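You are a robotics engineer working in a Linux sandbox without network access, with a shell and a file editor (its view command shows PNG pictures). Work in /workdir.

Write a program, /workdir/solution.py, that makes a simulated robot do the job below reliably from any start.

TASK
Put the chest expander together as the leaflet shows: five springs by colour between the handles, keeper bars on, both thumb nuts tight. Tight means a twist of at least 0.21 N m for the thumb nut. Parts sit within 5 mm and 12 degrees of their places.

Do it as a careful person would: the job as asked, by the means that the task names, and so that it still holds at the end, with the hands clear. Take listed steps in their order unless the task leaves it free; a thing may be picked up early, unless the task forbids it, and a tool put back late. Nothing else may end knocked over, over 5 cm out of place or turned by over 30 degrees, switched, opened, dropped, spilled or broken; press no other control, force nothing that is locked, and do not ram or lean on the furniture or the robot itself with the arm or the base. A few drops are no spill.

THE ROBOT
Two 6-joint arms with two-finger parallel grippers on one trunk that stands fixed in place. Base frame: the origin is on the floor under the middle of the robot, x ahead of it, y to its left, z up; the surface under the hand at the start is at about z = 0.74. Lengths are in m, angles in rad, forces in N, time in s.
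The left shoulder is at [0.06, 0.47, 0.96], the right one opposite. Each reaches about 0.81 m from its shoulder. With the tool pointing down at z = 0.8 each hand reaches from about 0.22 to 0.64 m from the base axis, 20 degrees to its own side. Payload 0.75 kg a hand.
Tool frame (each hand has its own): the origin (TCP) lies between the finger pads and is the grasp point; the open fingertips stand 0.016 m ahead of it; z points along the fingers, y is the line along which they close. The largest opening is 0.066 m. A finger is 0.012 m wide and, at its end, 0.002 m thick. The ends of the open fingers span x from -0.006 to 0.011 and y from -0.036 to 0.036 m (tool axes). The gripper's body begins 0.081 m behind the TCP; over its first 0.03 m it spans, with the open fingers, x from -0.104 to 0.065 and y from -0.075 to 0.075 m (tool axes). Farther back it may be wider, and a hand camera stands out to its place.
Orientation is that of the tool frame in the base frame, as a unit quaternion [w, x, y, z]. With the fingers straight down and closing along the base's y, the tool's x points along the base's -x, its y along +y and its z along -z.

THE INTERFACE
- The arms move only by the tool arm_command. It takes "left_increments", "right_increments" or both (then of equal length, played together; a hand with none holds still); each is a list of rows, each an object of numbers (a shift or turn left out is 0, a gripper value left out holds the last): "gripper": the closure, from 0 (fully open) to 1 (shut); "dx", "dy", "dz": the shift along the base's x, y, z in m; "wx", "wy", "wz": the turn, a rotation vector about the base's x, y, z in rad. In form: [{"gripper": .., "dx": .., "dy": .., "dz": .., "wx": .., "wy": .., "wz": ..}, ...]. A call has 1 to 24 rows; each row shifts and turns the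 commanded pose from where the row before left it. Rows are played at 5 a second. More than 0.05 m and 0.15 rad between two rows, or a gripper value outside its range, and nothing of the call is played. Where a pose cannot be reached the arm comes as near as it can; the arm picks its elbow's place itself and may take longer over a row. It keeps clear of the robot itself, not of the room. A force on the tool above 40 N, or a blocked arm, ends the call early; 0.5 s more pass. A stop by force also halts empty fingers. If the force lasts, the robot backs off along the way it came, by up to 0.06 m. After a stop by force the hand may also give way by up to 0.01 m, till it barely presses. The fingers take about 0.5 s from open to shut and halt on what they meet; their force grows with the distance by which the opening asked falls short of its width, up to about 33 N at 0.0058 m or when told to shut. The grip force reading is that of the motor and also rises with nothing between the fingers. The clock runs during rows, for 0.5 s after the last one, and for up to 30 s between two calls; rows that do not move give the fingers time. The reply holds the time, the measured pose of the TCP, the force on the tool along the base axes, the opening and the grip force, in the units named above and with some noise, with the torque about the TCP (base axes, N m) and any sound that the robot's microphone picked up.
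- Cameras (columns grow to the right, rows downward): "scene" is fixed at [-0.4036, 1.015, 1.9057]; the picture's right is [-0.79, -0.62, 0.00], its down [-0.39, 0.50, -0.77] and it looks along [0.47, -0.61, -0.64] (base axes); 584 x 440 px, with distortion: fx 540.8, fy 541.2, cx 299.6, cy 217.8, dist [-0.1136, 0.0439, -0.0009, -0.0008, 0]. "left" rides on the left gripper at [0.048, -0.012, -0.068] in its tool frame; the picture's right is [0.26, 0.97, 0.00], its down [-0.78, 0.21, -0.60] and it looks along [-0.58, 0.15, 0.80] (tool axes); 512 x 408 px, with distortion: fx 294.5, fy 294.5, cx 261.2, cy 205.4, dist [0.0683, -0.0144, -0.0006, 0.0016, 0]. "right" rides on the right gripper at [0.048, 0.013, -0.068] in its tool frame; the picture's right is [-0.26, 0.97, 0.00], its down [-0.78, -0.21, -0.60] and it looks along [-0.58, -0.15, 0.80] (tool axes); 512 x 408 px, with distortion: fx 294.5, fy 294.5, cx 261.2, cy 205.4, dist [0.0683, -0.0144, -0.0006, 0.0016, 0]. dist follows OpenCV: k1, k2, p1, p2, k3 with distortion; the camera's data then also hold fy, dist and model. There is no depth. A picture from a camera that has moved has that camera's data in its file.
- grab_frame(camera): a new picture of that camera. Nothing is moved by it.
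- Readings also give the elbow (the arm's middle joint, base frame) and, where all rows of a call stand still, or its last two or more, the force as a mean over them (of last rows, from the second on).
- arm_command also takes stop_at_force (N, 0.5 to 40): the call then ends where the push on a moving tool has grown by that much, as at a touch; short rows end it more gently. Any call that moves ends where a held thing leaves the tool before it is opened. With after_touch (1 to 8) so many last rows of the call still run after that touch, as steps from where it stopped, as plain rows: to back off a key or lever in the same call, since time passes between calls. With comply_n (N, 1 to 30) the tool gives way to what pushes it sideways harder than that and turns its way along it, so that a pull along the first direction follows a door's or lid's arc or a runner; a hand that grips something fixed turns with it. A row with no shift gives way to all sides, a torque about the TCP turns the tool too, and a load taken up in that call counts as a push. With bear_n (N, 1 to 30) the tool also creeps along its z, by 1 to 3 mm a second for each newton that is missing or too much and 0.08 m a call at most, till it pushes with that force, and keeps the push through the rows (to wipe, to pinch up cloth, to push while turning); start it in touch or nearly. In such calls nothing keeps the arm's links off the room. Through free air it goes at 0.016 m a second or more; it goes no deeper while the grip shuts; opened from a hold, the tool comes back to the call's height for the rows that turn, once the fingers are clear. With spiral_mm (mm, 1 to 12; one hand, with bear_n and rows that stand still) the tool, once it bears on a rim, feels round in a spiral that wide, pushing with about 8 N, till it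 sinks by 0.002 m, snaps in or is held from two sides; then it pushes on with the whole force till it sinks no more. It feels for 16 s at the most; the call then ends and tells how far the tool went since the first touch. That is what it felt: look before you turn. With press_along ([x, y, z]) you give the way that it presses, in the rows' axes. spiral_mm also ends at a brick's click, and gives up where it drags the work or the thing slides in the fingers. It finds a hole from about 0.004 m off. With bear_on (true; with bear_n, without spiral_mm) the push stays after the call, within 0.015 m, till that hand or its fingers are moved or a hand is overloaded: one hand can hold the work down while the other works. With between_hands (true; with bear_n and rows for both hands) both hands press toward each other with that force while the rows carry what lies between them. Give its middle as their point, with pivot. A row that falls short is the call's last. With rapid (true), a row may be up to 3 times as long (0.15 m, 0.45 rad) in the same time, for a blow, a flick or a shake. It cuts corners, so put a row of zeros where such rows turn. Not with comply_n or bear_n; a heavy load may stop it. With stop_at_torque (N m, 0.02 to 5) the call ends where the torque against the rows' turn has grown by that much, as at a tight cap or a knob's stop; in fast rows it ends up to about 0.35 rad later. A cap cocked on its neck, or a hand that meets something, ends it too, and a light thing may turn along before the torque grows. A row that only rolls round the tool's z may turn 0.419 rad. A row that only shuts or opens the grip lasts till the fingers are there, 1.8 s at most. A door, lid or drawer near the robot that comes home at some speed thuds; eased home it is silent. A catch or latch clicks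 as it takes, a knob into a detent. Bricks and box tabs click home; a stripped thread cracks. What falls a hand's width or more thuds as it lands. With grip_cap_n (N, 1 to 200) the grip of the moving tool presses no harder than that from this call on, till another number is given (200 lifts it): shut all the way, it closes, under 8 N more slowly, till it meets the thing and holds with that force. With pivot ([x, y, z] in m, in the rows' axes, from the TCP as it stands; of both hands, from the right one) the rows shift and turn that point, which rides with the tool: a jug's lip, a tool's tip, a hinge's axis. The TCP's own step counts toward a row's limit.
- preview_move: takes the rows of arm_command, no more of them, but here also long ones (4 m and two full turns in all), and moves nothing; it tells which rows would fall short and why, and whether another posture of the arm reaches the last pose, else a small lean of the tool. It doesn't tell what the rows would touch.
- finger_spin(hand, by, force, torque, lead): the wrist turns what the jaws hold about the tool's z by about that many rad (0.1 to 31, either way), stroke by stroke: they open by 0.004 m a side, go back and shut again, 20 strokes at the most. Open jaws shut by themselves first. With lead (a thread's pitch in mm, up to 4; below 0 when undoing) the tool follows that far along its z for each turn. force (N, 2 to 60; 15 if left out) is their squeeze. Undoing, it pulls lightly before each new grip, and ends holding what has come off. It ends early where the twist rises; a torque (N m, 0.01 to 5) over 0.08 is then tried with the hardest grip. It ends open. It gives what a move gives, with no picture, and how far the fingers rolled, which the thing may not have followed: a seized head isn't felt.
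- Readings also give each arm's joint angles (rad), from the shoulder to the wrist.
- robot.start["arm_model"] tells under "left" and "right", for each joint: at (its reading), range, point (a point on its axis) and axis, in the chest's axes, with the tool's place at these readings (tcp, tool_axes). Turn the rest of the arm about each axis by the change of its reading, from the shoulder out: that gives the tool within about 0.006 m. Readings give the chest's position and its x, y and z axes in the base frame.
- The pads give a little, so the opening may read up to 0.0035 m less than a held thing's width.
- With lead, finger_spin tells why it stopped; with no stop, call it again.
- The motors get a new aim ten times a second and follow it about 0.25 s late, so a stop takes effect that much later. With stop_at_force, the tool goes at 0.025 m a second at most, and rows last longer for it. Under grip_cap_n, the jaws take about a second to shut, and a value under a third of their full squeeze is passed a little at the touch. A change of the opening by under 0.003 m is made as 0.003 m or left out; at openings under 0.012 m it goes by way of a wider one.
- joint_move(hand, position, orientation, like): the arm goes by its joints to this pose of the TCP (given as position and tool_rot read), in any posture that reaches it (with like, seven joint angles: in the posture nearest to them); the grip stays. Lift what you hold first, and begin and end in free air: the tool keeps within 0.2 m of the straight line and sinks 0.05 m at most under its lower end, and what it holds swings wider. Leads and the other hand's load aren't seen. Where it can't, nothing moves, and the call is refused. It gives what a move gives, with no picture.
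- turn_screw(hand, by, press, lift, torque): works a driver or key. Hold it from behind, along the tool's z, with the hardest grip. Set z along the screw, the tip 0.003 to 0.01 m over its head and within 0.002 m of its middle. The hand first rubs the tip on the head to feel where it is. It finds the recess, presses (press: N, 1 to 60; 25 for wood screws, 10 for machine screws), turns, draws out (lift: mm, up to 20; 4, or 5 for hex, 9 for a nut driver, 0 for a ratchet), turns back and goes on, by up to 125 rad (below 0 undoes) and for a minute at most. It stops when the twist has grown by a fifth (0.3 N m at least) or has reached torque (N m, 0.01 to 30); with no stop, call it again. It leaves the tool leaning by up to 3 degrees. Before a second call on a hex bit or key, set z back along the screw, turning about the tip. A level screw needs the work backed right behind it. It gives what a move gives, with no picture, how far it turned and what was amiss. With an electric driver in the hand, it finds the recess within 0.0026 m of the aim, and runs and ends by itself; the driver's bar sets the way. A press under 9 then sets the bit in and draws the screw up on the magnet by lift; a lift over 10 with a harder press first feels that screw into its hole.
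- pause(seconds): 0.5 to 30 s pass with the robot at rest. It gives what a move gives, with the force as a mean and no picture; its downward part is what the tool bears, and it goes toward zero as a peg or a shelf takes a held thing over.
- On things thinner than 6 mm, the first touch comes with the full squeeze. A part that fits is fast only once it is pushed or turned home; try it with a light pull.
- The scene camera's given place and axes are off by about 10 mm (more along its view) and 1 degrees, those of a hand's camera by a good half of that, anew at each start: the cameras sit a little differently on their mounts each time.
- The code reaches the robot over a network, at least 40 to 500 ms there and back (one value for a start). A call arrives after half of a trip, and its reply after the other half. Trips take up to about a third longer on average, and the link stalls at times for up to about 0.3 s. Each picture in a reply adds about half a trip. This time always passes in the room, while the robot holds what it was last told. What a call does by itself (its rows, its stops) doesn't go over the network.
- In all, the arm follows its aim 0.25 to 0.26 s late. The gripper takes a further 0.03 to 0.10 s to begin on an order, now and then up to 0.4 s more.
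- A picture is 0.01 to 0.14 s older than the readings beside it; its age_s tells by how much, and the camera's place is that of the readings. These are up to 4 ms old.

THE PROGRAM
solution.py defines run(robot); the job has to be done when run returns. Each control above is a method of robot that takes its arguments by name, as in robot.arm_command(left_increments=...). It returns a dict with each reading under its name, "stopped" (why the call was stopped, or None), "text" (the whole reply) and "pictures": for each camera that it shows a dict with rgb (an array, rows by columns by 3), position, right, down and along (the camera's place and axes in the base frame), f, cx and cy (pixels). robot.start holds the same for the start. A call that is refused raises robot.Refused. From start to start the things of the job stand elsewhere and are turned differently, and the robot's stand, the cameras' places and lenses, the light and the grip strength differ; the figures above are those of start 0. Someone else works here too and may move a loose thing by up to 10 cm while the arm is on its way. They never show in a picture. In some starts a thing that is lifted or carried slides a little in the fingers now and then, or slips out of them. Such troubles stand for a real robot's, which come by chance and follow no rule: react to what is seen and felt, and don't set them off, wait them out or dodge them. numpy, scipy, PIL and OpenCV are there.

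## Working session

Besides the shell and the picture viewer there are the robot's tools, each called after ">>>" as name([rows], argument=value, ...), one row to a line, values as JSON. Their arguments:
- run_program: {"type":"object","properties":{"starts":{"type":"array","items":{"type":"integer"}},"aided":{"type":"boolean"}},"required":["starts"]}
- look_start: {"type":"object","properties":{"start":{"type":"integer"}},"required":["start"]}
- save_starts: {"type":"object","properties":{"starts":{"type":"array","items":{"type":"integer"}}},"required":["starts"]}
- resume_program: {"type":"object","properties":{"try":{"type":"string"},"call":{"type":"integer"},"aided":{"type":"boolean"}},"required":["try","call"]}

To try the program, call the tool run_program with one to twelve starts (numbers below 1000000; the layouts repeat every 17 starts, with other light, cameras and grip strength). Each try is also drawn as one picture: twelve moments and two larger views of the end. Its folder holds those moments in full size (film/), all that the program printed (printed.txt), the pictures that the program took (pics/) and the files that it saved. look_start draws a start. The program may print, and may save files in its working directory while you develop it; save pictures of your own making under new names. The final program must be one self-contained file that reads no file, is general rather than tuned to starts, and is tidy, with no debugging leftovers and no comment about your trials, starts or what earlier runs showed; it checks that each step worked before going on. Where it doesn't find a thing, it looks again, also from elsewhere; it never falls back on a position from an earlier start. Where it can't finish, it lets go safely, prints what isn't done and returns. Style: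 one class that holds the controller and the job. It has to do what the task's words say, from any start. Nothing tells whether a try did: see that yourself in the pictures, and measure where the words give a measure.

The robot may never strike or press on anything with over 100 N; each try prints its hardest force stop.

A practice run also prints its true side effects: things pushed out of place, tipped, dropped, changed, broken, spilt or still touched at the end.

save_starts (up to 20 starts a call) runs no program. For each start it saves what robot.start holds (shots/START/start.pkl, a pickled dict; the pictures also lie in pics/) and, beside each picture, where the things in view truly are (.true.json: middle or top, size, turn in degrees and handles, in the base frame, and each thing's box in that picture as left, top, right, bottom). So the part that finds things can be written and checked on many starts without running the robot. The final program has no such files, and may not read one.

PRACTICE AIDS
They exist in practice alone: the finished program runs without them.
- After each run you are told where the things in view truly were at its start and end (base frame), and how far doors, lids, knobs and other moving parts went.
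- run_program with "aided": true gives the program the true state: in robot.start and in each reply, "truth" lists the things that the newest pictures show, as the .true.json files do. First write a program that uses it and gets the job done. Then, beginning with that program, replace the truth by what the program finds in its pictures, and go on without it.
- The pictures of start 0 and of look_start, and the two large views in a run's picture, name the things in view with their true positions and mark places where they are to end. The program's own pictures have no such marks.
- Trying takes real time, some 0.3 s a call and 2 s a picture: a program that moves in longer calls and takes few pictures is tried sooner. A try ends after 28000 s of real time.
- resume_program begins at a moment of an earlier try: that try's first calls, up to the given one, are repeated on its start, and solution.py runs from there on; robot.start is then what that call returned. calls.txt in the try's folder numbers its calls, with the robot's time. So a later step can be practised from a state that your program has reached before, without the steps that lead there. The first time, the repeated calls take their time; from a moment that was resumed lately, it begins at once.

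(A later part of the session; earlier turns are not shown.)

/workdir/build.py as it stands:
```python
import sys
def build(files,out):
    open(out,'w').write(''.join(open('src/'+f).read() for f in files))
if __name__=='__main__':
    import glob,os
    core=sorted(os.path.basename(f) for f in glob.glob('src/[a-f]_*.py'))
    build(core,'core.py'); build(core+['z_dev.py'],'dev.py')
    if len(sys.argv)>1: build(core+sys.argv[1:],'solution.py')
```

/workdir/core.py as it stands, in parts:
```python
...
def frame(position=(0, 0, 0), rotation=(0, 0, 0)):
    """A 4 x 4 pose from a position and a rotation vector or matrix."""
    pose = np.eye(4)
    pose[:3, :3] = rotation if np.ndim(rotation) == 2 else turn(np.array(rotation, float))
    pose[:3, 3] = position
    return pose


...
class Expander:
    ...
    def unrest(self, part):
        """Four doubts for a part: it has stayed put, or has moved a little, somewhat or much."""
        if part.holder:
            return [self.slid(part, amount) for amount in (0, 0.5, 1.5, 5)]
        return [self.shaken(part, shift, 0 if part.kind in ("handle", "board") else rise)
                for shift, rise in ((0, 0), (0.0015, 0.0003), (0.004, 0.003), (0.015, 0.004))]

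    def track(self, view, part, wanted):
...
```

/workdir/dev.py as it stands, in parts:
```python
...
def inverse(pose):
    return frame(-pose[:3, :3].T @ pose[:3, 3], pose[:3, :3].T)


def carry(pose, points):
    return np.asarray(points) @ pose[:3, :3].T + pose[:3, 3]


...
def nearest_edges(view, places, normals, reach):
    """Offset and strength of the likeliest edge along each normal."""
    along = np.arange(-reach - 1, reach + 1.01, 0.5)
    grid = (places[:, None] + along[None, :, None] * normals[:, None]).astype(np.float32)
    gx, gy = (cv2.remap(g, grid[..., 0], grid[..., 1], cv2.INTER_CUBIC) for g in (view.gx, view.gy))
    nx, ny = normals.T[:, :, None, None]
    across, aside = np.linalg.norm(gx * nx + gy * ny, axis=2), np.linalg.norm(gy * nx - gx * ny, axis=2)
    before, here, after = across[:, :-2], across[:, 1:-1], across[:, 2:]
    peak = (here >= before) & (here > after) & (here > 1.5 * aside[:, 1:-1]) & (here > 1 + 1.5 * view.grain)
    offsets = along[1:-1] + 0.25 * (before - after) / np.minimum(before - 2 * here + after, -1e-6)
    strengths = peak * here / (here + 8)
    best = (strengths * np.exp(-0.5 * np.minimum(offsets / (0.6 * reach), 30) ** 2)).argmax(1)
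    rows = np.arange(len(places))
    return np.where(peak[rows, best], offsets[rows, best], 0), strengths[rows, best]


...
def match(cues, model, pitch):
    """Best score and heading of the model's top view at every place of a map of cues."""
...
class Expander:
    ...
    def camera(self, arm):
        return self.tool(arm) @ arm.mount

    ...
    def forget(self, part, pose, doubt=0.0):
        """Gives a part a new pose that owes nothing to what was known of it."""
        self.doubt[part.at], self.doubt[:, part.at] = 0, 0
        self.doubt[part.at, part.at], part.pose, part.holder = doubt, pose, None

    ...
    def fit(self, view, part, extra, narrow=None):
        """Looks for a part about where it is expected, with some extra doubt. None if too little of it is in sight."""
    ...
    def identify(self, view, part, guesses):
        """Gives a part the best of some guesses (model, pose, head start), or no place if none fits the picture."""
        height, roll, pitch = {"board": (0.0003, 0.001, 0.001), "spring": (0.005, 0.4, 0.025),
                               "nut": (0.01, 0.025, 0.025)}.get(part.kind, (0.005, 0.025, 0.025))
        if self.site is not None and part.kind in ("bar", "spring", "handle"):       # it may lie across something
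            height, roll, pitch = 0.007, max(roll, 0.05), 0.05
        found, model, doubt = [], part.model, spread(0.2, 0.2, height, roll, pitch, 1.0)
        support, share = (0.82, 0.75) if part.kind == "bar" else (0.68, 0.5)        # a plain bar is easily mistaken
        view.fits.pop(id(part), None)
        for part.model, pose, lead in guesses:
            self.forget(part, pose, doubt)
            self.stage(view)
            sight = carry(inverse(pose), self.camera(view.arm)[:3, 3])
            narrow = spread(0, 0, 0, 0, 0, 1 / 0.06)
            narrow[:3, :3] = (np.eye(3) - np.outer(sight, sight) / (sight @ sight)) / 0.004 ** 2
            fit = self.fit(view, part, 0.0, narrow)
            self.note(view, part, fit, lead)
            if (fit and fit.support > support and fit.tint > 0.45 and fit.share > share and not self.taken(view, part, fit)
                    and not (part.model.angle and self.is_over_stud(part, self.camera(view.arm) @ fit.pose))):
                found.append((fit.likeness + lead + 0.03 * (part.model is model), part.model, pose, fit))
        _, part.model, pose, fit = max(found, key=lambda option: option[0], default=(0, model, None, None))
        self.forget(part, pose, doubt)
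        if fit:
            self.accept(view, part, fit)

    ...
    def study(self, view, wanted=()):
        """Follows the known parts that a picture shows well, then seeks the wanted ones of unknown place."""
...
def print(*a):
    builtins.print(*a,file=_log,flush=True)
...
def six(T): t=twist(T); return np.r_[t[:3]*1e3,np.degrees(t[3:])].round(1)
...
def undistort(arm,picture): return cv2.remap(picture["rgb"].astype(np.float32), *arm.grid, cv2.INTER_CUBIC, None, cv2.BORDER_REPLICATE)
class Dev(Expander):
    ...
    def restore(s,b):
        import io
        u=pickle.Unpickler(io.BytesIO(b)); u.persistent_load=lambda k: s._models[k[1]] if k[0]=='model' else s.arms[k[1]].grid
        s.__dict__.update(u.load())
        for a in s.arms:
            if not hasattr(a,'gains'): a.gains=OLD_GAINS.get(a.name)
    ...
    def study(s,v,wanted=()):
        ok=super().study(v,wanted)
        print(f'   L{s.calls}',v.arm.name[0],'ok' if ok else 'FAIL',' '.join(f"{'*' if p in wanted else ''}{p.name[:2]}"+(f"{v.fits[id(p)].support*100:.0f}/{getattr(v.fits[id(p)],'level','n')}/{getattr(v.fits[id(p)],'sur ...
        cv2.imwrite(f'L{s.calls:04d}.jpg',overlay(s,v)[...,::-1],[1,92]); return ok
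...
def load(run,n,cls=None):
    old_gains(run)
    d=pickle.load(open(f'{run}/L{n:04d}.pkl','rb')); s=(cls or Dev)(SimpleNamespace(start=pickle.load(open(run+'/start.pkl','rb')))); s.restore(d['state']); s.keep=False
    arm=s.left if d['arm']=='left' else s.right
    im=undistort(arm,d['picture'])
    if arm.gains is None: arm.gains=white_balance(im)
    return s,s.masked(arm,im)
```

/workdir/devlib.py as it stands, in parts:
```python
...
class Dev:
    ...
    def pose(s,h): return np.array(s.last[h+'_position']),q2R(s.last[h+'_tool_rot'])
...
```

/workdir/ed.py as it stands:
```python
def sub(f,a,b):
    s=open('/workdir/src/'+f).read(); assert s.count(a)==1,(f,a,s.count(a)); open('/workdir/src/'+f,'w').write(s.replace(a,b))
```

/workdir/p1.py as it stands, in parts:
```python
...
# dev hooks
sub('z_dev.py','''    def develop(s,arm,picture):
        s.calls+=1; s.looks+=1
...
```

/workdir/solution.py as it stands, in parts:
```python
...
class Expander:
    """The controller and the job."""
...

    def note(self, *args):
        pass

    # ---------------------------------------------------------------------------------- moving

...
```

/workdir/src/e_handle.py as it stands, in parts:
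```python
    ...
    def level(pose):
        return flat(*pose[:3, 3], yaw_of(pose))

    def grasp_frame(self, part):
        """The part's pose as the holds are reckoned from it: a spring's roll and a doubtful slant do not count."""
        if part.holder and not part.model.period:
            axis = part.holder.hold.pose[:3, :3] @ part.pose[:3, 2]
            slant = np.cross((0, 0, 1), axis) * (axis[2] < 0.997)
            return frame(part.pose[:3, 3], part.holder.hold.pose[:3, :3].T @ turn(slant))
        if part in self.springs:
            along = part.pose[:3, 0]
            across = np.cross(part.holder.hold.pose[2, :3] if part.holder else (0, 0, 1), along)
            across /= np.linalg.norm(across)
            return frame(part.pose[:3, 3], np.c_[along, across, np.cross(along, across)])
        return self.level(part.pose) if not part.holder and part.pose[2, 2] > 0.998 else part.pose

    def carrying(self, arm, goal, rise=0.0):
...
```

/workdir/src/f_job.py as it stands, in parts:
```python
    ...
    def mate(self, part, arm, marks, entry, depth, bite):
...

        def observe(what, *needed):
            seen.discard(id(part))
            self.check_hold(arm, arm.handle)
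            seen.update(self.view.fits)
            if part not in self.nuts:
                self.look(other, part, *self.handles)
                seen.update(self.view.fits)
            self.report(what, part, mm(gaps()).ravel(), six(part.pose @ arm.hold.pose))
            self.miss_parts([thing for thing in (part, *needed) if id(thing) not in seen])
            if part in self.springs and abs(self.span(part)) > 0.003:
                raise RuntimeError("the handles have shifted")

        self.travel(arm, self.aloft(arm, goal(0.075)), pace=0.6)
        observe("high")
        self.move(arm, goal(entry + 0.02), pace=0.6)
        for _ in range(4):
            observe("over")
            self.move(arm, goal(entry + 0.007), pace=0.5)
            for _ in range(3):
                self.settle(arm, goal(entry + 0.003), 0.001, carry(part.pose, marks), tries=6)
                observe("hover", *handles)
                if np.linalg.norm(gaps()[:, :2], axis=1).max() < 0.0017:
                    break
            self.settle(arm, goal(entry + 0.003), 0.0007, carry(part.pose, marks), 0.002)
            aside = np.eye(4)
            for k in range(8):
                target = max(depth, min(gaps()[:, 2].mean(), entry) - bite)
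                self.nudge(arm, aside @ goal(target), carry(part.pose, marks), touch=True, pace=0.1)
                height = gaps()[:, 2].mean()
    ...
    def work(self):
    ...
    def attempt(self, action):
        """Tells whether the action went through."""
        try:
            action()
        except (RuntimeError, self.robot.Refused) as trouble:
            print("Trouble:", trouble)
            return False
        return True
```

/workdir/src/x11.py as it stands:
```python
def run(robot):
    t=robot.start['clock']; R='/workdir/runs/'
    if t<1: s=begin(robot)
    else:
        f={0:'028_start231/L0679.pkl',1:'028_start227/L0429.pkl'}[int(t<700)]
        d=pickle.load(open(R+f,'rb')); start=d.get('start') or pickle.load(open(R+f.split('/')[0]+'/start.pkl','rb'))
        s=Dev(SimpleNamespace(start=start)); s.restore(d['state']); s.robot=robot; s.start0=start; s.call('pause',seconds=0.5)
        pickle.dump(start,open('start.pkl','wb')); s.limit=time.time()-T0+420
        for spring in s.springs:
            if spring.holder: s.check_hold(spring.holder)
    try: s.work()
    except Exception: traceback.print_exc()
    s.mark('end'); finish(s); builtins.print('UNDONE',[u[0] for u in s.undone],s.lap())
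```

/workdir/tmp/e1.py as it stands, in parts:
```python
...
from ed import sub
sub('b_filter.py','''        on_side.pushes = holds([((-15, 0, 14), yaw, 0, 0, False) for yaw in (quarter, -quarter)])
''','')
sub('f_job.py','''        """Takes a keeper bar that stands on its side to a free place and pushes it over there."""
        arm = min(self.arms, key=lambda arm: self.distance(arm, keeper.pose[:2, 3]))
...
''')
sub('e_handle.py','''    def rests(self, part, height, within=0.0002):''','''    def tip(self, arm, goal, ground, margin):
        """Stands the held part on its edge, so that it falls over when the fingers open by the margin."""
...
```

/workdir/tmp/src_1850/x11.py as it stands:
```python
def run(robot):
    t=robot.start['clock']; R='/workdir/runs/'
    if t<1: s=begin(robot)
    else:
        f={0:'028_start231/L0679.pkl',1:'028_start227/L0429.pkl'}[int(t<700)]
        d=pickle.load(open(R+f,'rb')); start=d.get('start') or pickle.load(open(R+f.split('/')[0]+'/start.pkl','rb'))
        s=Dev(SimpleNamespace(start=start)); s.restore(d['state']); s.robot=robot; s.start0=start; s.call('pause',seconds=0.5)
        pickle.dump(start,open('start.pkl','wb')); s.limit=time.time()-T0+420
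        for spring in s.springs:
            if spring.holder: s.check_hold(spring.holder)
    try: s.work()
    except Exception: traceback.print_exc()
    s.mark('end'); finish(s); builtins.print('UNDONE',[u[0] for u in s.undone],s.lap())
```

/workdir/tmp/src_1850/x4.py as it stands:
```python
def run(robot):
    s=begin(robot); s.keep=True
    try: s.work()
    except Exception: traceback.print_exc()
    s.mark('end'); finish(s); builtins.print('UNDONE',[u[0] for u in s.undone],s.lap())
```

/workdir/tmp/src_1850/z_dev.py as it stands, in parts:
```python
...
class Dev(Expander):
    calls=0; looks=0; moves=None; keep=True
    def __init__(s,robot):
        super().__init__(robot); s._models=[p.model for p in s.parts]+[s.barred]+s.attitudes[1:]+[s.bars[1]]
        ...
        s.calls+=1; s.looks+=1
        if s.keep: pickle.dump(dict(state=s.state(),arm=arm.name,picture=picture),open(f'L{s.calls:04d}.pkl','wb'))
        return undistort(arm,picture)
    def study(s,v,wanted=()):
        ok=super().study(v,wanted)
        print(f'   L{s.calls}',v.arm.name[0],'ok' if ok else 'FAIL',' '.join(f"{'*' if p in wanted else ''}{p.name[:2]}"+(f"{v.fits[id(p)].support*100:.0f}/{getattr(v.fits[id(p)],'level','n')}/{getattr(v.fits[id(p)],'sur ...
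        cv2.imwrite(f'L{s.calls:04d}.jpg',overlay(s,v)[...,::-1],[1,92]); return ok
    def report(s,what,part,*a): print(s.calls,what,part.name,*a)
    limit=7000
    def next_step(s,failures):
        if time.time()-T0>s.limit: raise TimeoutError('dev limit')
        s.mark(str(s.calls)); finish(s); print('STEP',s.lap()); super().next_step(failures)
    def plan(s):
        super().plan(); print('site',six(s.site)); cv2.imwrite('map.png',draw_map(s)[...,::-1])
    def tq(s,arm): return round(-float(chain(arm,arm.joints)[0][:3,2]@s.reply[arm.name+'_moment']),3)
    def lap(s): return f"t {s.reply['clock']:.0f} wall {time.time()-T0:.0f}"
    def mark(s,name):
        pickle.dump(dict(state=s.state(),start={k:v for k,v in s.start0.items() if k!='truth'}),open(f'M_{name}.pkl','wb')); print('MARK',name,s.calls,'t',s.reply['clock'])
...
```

View /workdir/tmp/m.png

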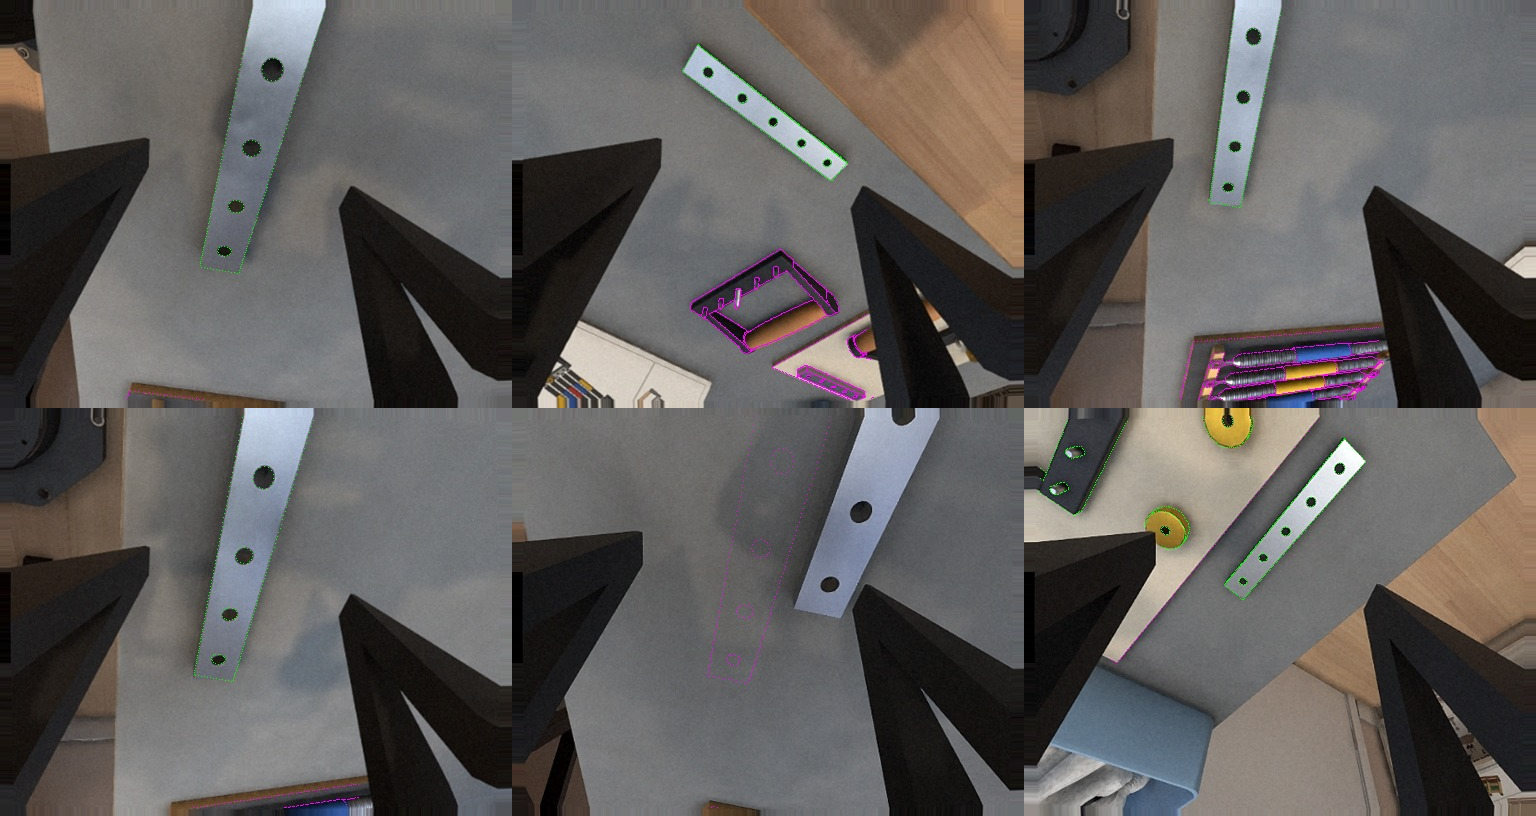

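```bash
cd /workdir; python3 - <<'EOF'
import sys; sys.path.insert(0,'/workdir')
from ed import sub
sub('b_filter.py','''            height, roll, pitch = 0.007, max(roll, 0.05), 0.05
''','''            height, roll, pitch = 0.007, max(roll, 0.05), 0.02 if part.kind == "bar" else 0.05
''')
EOF
python3 build.py; cat > t61.py <<'EOF'
from dev import *
import dev,sys,re
dev.print=lambda *a: None
class D(Dev):
    def note(s,view,part,fit,lead):
        if fit and fit.support>0.75 and fit.share>0.7: s.notes.append((round(part.model.angle,1),round(fit.support,2),round(fit.likeness,2),round(fit.tint,2),round(float(lead),2)))
for run in sys.argv[1:]:
    lines=open(run+'/log.txt').read().split('\n')
    for i,l in enumerate(lines):
        if l.startswith('LANDED') or ' now ' in l:
            for j in (2,1):
                m=re.match(r'\s+L(\d+)',lines[i-j])
                if not m: continue
                n=int(m.group(1)); s,v=load(run,n,D); s.notes=[]; k=s.right.keeper; s.forget(k,None); s.study(v,[k])
                builtins.print(run[-3:],n,l[:12],'|',k.model.angle, None if k.pose is None else (six(k.pose)[:3], np.degrees(np.arccos(k.pose[2,2])).round(1)),s.notes[:4])
EOF
OMP_NUM_THREADS=1 python3 t61.py runs/037_start237 > tmp/o1 & OMP_NUM_THREADS=1 python3 t61.py runs/037_start239 > tmp/o2; wait; cat tmp/o1 tmp/o2 | sed 's/np.float64//g;s/np.float32//g;s/array//' | cut -c1-190
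```

```text
237 97 LANDED 0 [41 | 0 (([411.7,  95.2, 741.6]), (0.3)) [(0, (0.98), (0.98), (1.0), 1.22)]
237 100 LANDED 0 [41 | 0 (([411.6,  95.2, 741.7]), (0.1)) [(0, (0.99), (0.99), (1.0), 1.23)]
237 144 LANDED 1.570 | 1.5707963267948966 (([438.6,  95.3, 742.1]), (0.2)) [(1.6, (0.87), (0.87), (1.0), 1.34)]
237 147 LANDED 1.570 | 1.5707963267948966 (([438.3,  95.5, 741.2]), (0.3)) [(1.6, (0.9), (0.9), (1.0), 1.36)]
237 178 181 now keep | 0 (([461. , 586.6, 740.4]), (1.2)) [(0, (0.91), (0.91), (1.0), 1.23)]
237 181 181 now keep | 0 (([461.1, 585.6, 740.7]), (1.4)) [(0, (0.99), (0.99), (1.0), 1.23)]
237 215 LANDED 0 [36 | 0 (([367.9,  95.5, 742.2]), (8.2)) [(0, (1.0), (1.0), (1.0), 1.27)]
237 218 LANDED 0 [36 | 0 (([367.9,  95.4, 742. ]), (0.1)) [(0, (0.99), (0.99), (1.0), 1.24)]
237 253 LANDED 0 [42 | 0 (([420.5,  97.2, 742.4]), (0.4)) [(0, (0.98), (0.98), (1.0), 1.25)]
237 256 LANDED 0 [42 | 0 (([421.2,  97.5, 741.1]), (0.5)) [(0, (0.99), (0.99), (1.0), 1.25)]
237 291 LANDED 0 [48 | 0 (([482.2,  95.3, 741.4]), (0.2)) [(0, (0.98), (0.98), (1.0), 1.21), (0, (0.79), (0.79), (1.0), 1.07)]
237 294 LANDED 0 [48 | 0 (([482.7,  95. , 741.6]), (0.2)) [(0, (0.99), (0.99), (1.0), 1.23)]
237 330 LANDED 0 [45 | 0 (([458.7,  95.1, 741.3]), (0.4)) [(0, (0.98), (0.98), (1.0), 1.22)]
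237 333 LANDED 0 [45 | 0 (([458.9,  95. , 741.2]), (0.6)) [(0, (0.99), (0.99), (1.0), 1.21)]
237 369 LANDED 0 [44 | 0 (([441.7,  94.2, 741.4]), (0.8)) [(0, (0.98), (0.98), (1.0), 1.25)]
237 372 LANDED 0 [44 | 0 (([442.1,  94.1, 741.2]), (0.2)) [(0, (0.99), (0.99), (1.0), 1.28)]
237 406 LANDED 0 [41 | 0 (([410.6,  95.3, 741.4]), (0.2)) [(0, (0.99), (0.99), (1.0), 1.26)]
237 409 LANDED 0 [41 | 0 (([410.7,  95. , 741.9]), (0.3)) [(0, (0.98), (0.98), (1.0), 1.24)]
237 442 LANDED 0 [39 | 0 (([397.7,  90. , 741.5]), (0.1)) [(0, (0.98), (0.98), (1.0), 1.27), (1.6, (0.79), (0.79), (1.0), 1.0)]
237 445 LANDED 0 [39 | 0 (([397.5,  89.8, 742.3]), (0.1)) [(0, (0.99), (0.99), (1.0), 1.26)]
237 479 LANDED 0 [41 | 0 (([415.6,  92.2, 742.1]), (0.1)) [(0, (0.98), (0.98), (1.0), 1.24)]
237 482 LANDED 0 [41 | 0 (([415.3,  91.5, 742.5]), (0.1)) [(0, (0.99), (0.99), (1.0), 1.25)]
237 516 LANDED 1.570 | 1.5707963267948966 (([406.9,  94. , 742.4]), (0.1)) [(1.6, (0.87), (0.87), (1.0), 1.35)]
237 519 LANDED 1.570 | 1.5707963267948966 (([406.1,  93.1, 743.6]), (0.5)) [(1.6, (0.9), (0.9), (1.0), 1.35)]
237 551 554 now keep | 0 (([458.1, 594.2, 739.8]), (0.9)) [(0, (0.92), (0.92), (1.0), 1.23)]
237 554 554 now keep | 0 (([457.8, 593.5, 741.2]), (1.3)) [(0, (0.98), (0.98), (1.0), 1.25)]
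239 98 LANDED 0 [41 | 0 (([417.7,  79. , 739.4]), (0.1)) [(0, (0.98), (0.98), (1.0), 1.27)]
239 101 LANDED 0 [41 | 0 (([418.1,  78.2, 739.8]), (0.6)) [(0, (0.99), (0.99), (1.0), 1.23)]
239 135 LANDED 0 [41 | 0 (([411. ,  77.5, 740. ]), (0.4)) [(0, (0.99), (0.99), (1.0), 1.27)]
239 138 LANDED 0 [41 | 0 (([411.7,  77.2, 740.7]), (0.1)) [(0, (0.99), (0.99), (1.0), 1.26)]
239 189 LANDED 1.570 | 1.5707963267948966 (([494.8,  84.9, 741.8]), (0.9)) [(1.6, (0.9), (0.9), (1.0), 1.39)]
239 192 LANDED 1.570 | 1.5707963267948966 (([495. ,  85.8, 740.5]), (0.5)) [(1.6, (0.9), (0.9), (1.0), 1.37)]
239 231 234 now keep | 0 (([464.3, 568.6, 740.1]), (2.2)) [(0, (0.92), (0.92), (1.0), 1.24)]
239 234 234 now keep | 0 (([463.9, 568.4, 741.5]), (1.9)) [(0, (0.98), (0.98), (1.0), 1.21)]
239 269 LANDED 0 [42 | 0 (([422.6,  79.3, 739.2]), (0.4)) [(0, (0.98), (0.98), (1.0), 1.28)]
239 272 LANDED 0 [42 | 0 (([423.1,  78.7, 739.7]), (0.5)) [(0, (0.99), (0.99), (1.0), 1.27)]
239 307 LANDED 0 [45 | 0 (([452.3,  81.8, 739.3]), (0.8)) [(0, (0.98), (0.98), (1.0), 1.26)]
239 310 LANDED 0 [45 | 0 (([452.1,  81.3, 740. ]), (0.1)) [(0, (0.99), (0.99), (1.0), 1.28)]
239 343 LANDED 0 [45 | 0 (([453.1,  78. , 740.2]), (0.7)) [(0, (0.99), (0.99), (1.0), 1.22)]
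239 346 LANDED 0 [45 | 0 (([454.8,  77.7, 740.1]), (10.2)) [(0, (0.98), (0.98), (1.0), 1.24)]
239 379 LANDED 0 [37 | 0 (([374. ,  78.1, 739.8]), (7.6)) [(0, (1.0), (1.0), (1.0), 1.28)]
239 382 LANDED 0 [37 | 0 (([375.4,  77.4, 741.2]), (0.5)) [(0, (0.99), (0.99), (1.0), 1.25)]
```

```bash
cd /workdir; python3 - <<'EOF'
import sys; sys.path.insert(0,'/workdir')
from ed import sub
sub('e_handle.py','''        """The part's pose as the holds are reckoned from it: a spring's roll and a doubtful slant do not count."""''','''        """The part's pose as the holds are reckoned from it: a long part's roll and a doubtful slant do not count."""''')
sub('e_handle.py','''        return self.level(part.pose) if not part.holder and part.pose[2, 2] > 0.998 else part.pose
''','''        if part.holder:
            return part.pose
        pose = part.pose @ frame(rotation=(0, np.arctan2(*part.pose[2, :3:2]) * (part in self.keepers), 0))
        return self.level(pose) if pose[2, 2] > 0.998 else pose
''')
EOF
ls shots/100 shots/100/pics; python3 - <<'EOF'
import json,glob
for n in range(100,120):
    for f in sorted(glob.glob(f'/workdir/shots/{n}/pics/*true.json')):
        d=json.load(open(f))
        if n==100 and 'left' in f: print(json.dumps(d)[:1500])
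EOF
```

```text
shots/100:
pics
start.pkl

shots/100/pics:
000_left.json
000_left.png
000_left.true.json
000_right.json
000_right.png
000_right.true.json
000_scene.json
000_scene.png
000_scene.true.json
{"time_s": 0.0, "things": [{"name": "expander handle", "centre": [0.435, 0.221, 0.756], "size": [0.11, 0.144, 0.033], "yaw": -93.0, "tilt": 0, "foot_top_z": [0.74, 0.773], "box": [143, -3, 273, 164]}, {"name": "expander handle", "centre": [0.428, 0.405, 0.764], "size": [0.11, 0.144, 0.033], "yaw": 86.0, "tilt": 0, "foot_top_z": [0.748, 0.781], "box": [288, 50, 439, 194]}, {"name": "yellow expander spring", "centre": [0.494, -0.234, 0.759], "size": [0.256, 0.016, 0.014], "yaw": -20.0, "tilt": 0, "foot_top_z": [0.752, 0.766]}, {"name": "blue expander spring", "centre": [0.508, -0.195, 0.759], "size": [0.256, 0.016, 0.014], "yaw": -20.0, "tilt": 0, "foot_top_z": [0.752, 0.766]}, {"name": "red expander spring", "centre": [0.452, -0.353, 0.759], "size": [0.256, 0.016, 0.014], "yaw": -20.0, "tilt": 0, "foot_top_z": [0.752, 0.766]}, {"name": "blue expander spring", "centre": [0.466, -0.314, 0.759], "size": [0.256, 0.016, 0.014], "yaw": -20.0, "tilt": 0, "foot_top_z": [0.752, 0.766]}, {"name": "yellow expander spring", "centre": [0.48, -0.274, 0.759], "size": [0.256, 0.016, 0.014], "yaw": -20.0, "tilt": 0, "foot_top_z": [0.752, 0.766]}, {"name": "keeper bar", "centre": [0.55, 0.432, 0.752], "size": [0.02, 0.14, 0.009], "yaw": -4.0, "tilt": 0, "foot_top_z": [0.748, 0.757], "box": [282, 195, 356, 235]}, {"name": "keeper bar", "centre": [0.605, 0.428, 0.752], "size": [0.02, 0.14, 0.009], "yaw": -4.0, "tilt": 0, "foot_top_z": [0.748, 0.757], "box": [267, 224, 356, 264]}, {"name": "thumb 
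```

```bash
cd /workdir; cat > t62.py <<'EOF'
# rectified leaflet from the survey pictures, one run per layout
from dev import *
import dev,sys,glob,json,re
dev.print=lambda *a: None
where={}
for n in range(100,120):
    for f in glob.glob(f'shots/{n}/pics/*true.json'):
        for t in json.load(open(f))['things']:
            if 'leaflet' in t['name']: where[n%17]=t
builtins.print(sorted(where), list(where.values())[0])
tiles=[]
for run in sys.argv[1:]:
    n=int(run.split('start')[1]); t=where.get(n%17)
    if not t: builtins.print('no truth',run); continue
    c=np.array(t['centre']); best=None; d0=None
    s=Dev(SimpleNamespace(start=pickle.load(open(run+'/start.pkl','rb'))))
    for f in sorted(glob.glob(run+'/L*.pkl'))[:60]:
        d=pickle.load(open(f,'rb')); s.restore(d['state']); arm=s.left if d['arm']=='left' else s.right
        p=carry(inverse(s.camera(arm)),c); u=p[:2]/p[2]*arm.lens[0,0]+arm.lens[:2,2]
        if p[2]>0.1:
            score=min(u[0],512-u[0],u[1],408-u[1],0.13/p[2]*290)
            if best is None or score>best[0]: best=(score,f,u,undistort(arm,d['picture']),p[2])
    _,f,u,im,z=best; r=0.15/z*290; k=190/r
    tile=cv2.warpAffine(im.clip(0,255).astype(np.uint8),np.array([[-k,0,190+k*u[0]],[0,-k,160+k*u[1]]]),(380,320),flags=cv2.INTER_CUBIC)
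    cv2.putText(tile,str(n%17),(4,20),0,0.7,(255,0,255),2); tiles.append(tile)
while len(tiles)%5: tiles.append(tiles[0]*0)
cv2.imwrite('tmp/m.png',np.vstack([np.hstack(tiles[i:i+5]) for i in range(0,len(tiles),5)])[...,::-1])
EOF
python3 build.py; python3 t62.py $(cat tmp/A tmp/B)
```

```text
[0, 3, 5, 12, 15, 16] {'name': 'expander leaflet', 'centre': [0.72, -0.052, 0.873], 'size': [0.42, 0.193, 0.265], 'yaw': -86.0, 'tilt': 0, 'foot_top_z': [0.74, 1.005], 'box': [49, 225, 265, 416]}
no truth runs/034_start239
no truth runs/034_start240
no truth runs/034_start242
no truth runs/034_start244
no truth runs/034_start245
no truth runs/028_start229
no truth runs/028_start230
no truth runs/034_start248
no truth runs/028_start232
no truth runs/027_start217
no truth runs/034_start252
```

View /workdir/tmp/m.png

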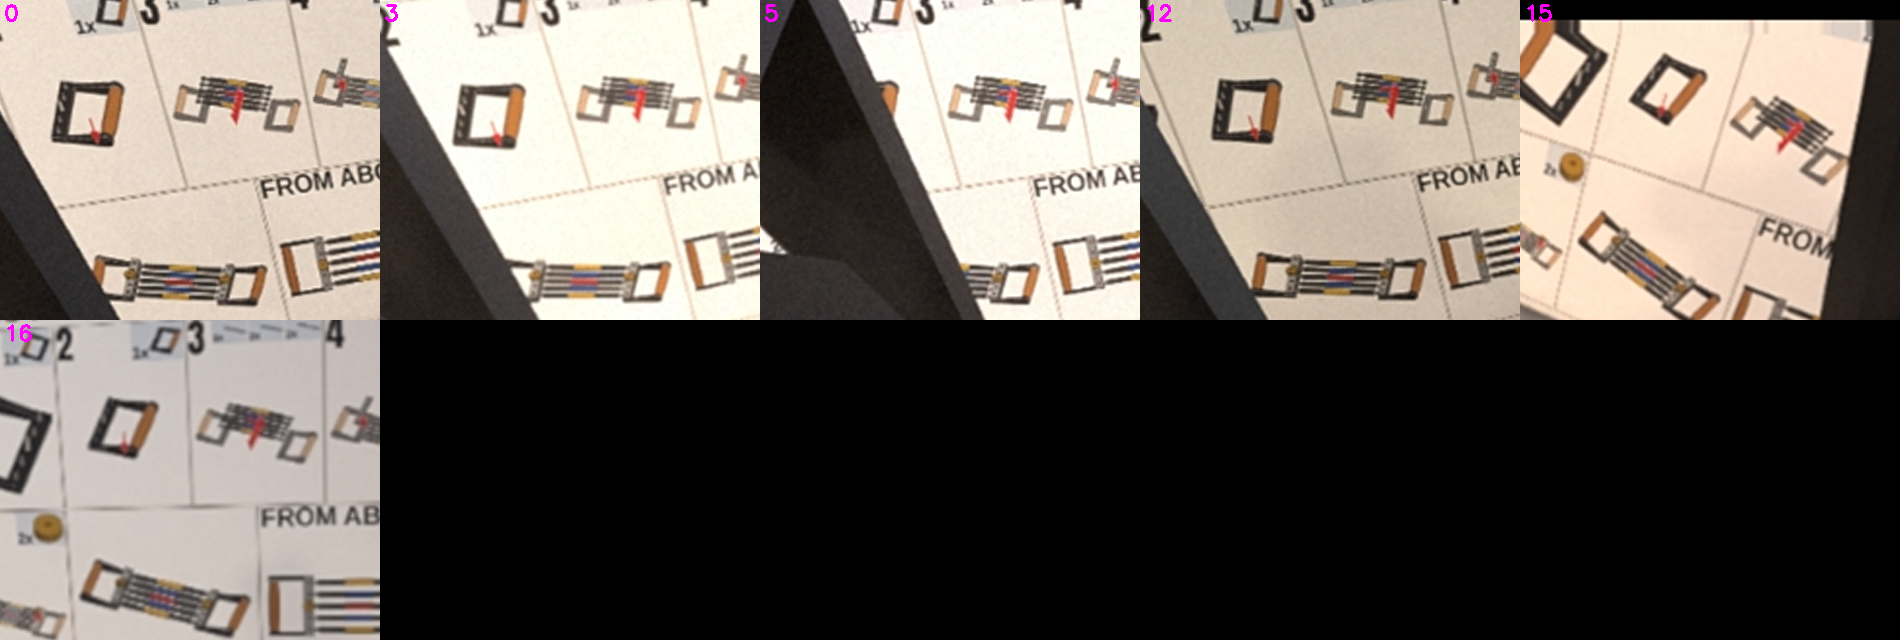

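```bash
cd /workdir; python3 - <<'EOF'
s=open('t62.py').read()
s=s.replace("""    if not t: builtins.print('no truth',run); continue
    c=np.array(t['centre']); best=None; d0=None
    s=Dev(SimpleNamespace(start=pickle.load(open(run+'/start.pkl','rb'))))
""","""    if t and n%17!=5: continue
    s=Dev(SimpleNamespace(start=pickle.load(open(run+'/start.pkl','rb')))); s.restore(pickle.load(open(run+'/M_end.pkl','rb'))['state'])
    b=s.boards[0].pose[:3,3]; c=np.array([b[0]+0.25,b[1]-0.37,0.81]); best=None
""").replace("r=0.15/z*290","r=0.2/z*290").replace("[:60]","[:150:2]").replace("0.13/p[2]*290)","0.13/p[2]*290,80)-abs(u[0]-256)*0.2").replace("%5","%4").replace("i+5","i+4").replace("len(tiles),5","len(tiles),4")
open('t62.py','w').write(s)
EOF
python3 t62.py $(cat tmp/A tmp/B)
```

```text
[0, 3, 5, 12, 15, 16] {'name': 'expander leaflet', 'centre': [0.72, -0.052, 0.873], 'size': [0.42, 0.193, 0.265], 'yaw': -86.0, 'tilt': 0, 'foot_top_z': [0.74, 1.005], 'box': [49, 225, 265, 416]}
```

View /workdir/tmp/m.png

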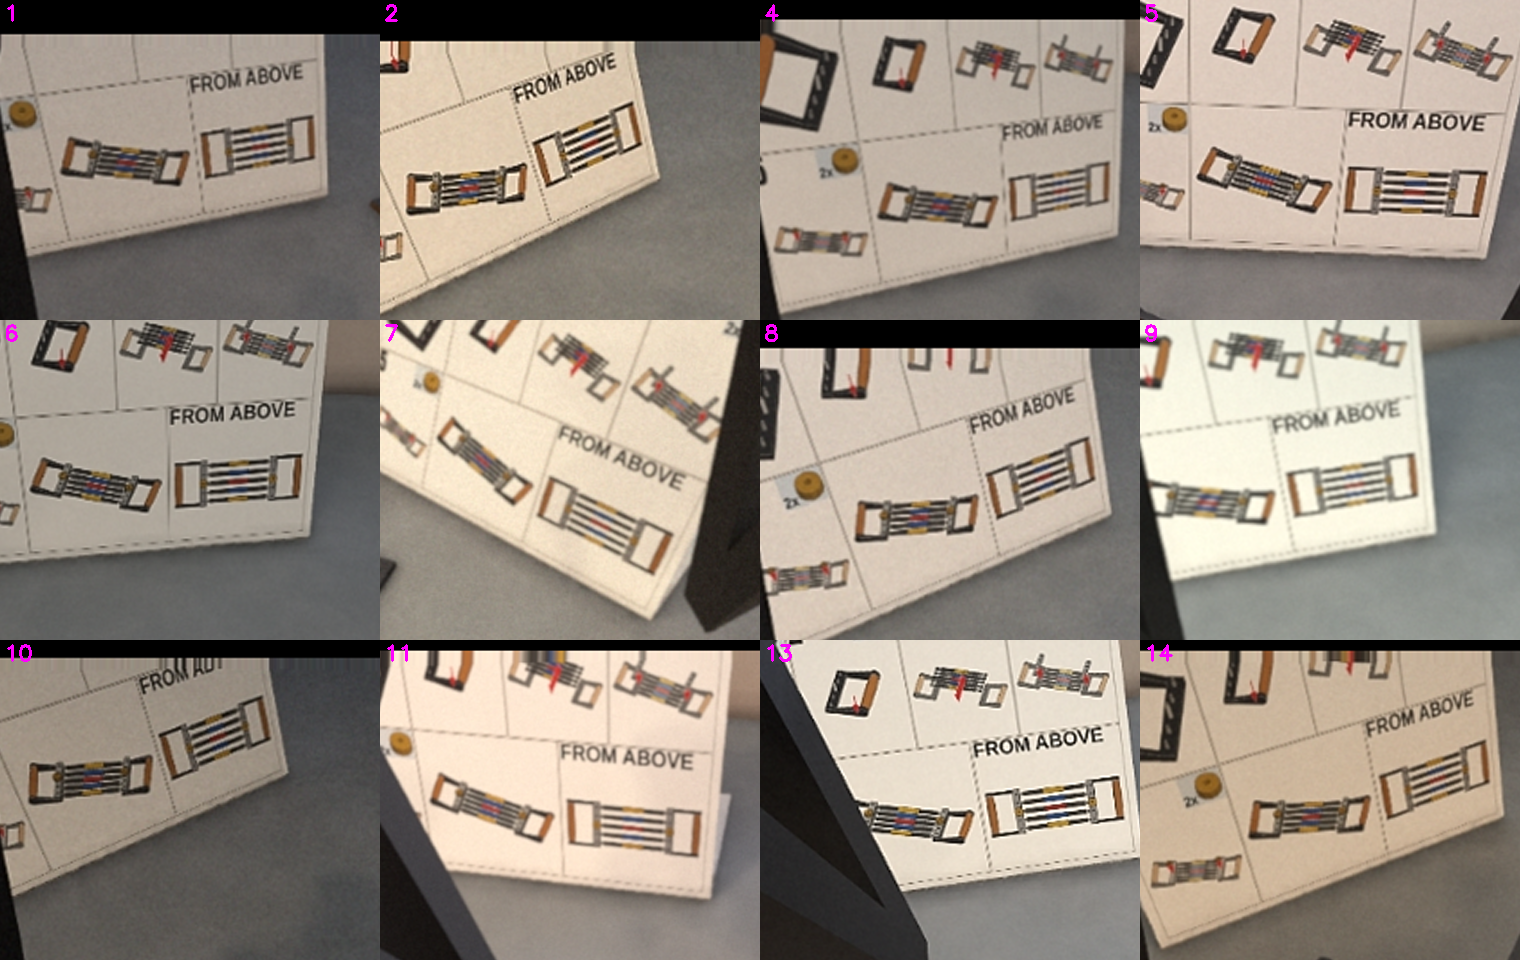

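```bash
cd /workdir; python3 - <<'EOF'
import sys; sys.path.insert(0,'/workdir')
from ed import sub
sub('f_job.py','''        except (RuntimeError, self.robot.Refused) as trouble:
''','''        except Exception as trouble:
''')
sub('z_dev.py',"raise TimeoutError('dev limit')","raise KeyboardInterrupt('dev limit')")
sub('z_dev.py',"    limit=7000\n","""    limit=9000
    def attempt(s,action):
        def wrapped():
            try: action()
            except RuntimeError: raise
            except Exception: print('BUG',traceback.format_exc()); raise
        return super().attempt(wrapped)
""")
sub('x4.py','except Exception:','except BaseException:')
sub('x11.py','except Exception:','except BaseException:')
EOF
cat > final.py <<'EOF'
"""Builds the finished program (no development hooks) as final_solution.py; with an argument also as solution.py."""
import glob,re,sys,ast
text=''.join(open(f).read() for f in sorted(glob.glob('src/[a-f]_*.py')))
text=re.sub(r'        else:\n +self\.report\("rejected".*\n','',text)
text=re.sub(r'(?m)^ +self\.(report|note)\(.*\n','',text)
text=text.replace('\n    def note(self, *args):\n        pass\n','')
text=text.replace('def observe(what, *needed)','def observe(*needed)').replace('observe("hover", ','observe(')
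text=re.sub(r'observe\("\w+"\)','observe()',text)
text=text.rstrip('\n')+'\n\n\ndef run(robot):\n    Expander(robot).work()\n'
tree=ast.parse(text)
open('final_solution.py','w').write(text)
if sys.argv[1:]: open('solution.py','w').write(text)
for i,l in enumerate(text.split('\n'),1):
    if len(l)>120 or l!=l.rstrip(): print(i,len(l),l.strip()[:150])
names=[n.id for n in ast.walk(tree) if isinstance(n,ast.Name) and isinstance(n.ctx,ast.Load)]+[n.attr for n in ast.walk(tree) if isinstance(n,ast.Attribute) and isinstance(n.ctx,ast.Load)]
for n in ast.walk(tree):
    if isinstance(n,ast.FunctionDef):
        if n.name not in names and n.name not in('run','__init__'): print('unused function',n.name)
        loads={m.id for m in ast.walk(n) if isinstance(m,ast.Name) and isinstance(m.ctx,ast.Load)}
        stores={m.id for m in ast.walk(n) if isinstance(m,ast.Name) and isinstance(m.ctx,ast.Store)}|{a.arg for a in n.args.args}
        if stores-loads-{'_'}: print('unused in',n.name,stores-loads-{'_'})
    if isinstance(n,ast.Attribute) and isinstance(n.ctx,ast.Store) and n.attr not in names: print('attribute never read',n.attr,n.lineno)
    if isinstance(n,ast.Call) and getattr(n.func,'id','')=='SimpleNamespace':
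        for k in n.keywords:
            if k.arg not in names: print('field never read',k.arg,n.lineno)
import builtins
defined={n.id for n in ast.walk(tree) if isinstance(n,ast.Name) and isinstance(n.ctx,ast.Store)}|{n.name for n in ast.walk(tree) if isinstance(n,(ast.FunctionDef,ast.ClassDef))}|{n.arg for n in ast.walk(tree) if isinstance(n,ast.arg)}|{(n.asname or n.name) for n in ast.walk(tree) if isinstance(n,ast.alias)}|{n.name for n in ast.walk(tree) if isinstance(n,ast.ExceptHandler)}|set(dir(builtins))
print('undefined',{n.id for n in ast.walk(tree) if isinstance(n,ast.Name)}-defined)
selfs={n.attr for n in ast.walk(tree) if isinstance(n,ast.Attribute) and getattr(n.value,'id','')=='self' and isinstance(n.ctx,ast.Load)}
print('unknown attributes',selfs-defined-{n.attr for n in ast.walk(tree) if isinstance(n,ast.Attribute) and isinstance(n.ctx,ast.Store)}, len(text.split('\n')),'lines')
EOF
python3 final.py
```

```text
291 126 cues += [vivid * np.exp(-0.5 * (wrap(hue - middle, 360) / (width * (1 + glare))) ** 2) for middle, width in HUES.values()]
407 128 return SimpleNamespace(pose=pose, info=soften @ info, pull=soften @ pull, likeness=likeness, support=max(likeness, trusted))
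478 122 roll = np.abs(wrap(np.arctan2(poses[..., 1, 0], poses[..., 0, 0]) - np.arctan2(wrist[..., 1], wrist[..., 0]) + np.pi))
521 122 self.leeway, self.bent = 0.003, -0.002                   # the skew that passes, and that to hold while tightening
807 125 return lead @ doubt @ pull / 2 - np.linalg.slogdet(blend)[1] / 2 - 3 * level, level, np.sqrt(pull @ doubt @ pull)
822 127 above = prepare(*from_above(view, self.camera(view.arm), height + part.rim, corner, (440, 668), pitch), view.arm.gains)
825 125 patterns = {"nut": self.attitudes[:1], "bar": self.bars[:1 if self.site is None else 2]}.get(part.kind, [part.model])
867 123 if (fit and fit.support > support and fit.tint > 0.45 and fit.share > share and not self.taken(view, part, fit)
896 123 self.identify(view, part, [(*guess, 0) for guess in self.ways_up(part, part.model, self.level(part.pose))])
1084 126 self.call("joint_move", hand=arm.name, position=pose[:3, 3].tolist(), like=self.reply[arm.name + "_joint angles"],
1109 125 views.append((arm, arm.joints, SimpleNamespace(image=self.view.image, valid=self.view.valid, lens=arm.lens)))
1144 121 spots += [middle + (x, half * y, 0) for half in (side, -side) for y in (0.33, 0.13, 0.48) for x in (-0.07, 0.08)]
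1192 126 cv2.fillConvexPoly(hull, cv2.convexHull(np.argwhere(bare | self.footprint(self.boards))[:, ::-1].astype(np.int32)), 1)
1228 123 points = np.array([(x * (1 + rise / 25), side * (width / 2 + thick * (0.002 + rise * 4.5e-4)), 0.016 - rise * 1e-3)
1229 130 for x in (-0.004, 0.003, 0.01) for side in (1, -1) for thick in (0, 1) for rise in (0, 6, 12, 20, 30)])
1260 125 kernel = cv2.fillConvexPoly(np.zeros((2 * half + 1,) * 2, np.uint8), np.rint(corners + half).astype(np.int32), 1)
1603 121 """Picks a part and lowers it over its pegs, from the entry's height over its seat to the depth, bite by bite."""
1718 121 self.fuse(expect, flat(0, 0, pose[2, 3], yaw_of(pose)), spread(1 / 0.0003, 1 / 0.0003, 0, 1 / 0.01, 1 / 0.01, 0))
1999 122 for action in (self.empty_hands, self.empty_hands, partial(self.rest, self.left), partial(self.rest, self.right)):
unused in tool {'self'}
unused in reach {'self'}
unused in distance {'self'}
unused in attempt {'self'}
undefined set()
unknown attributes set() 2016 lines
```

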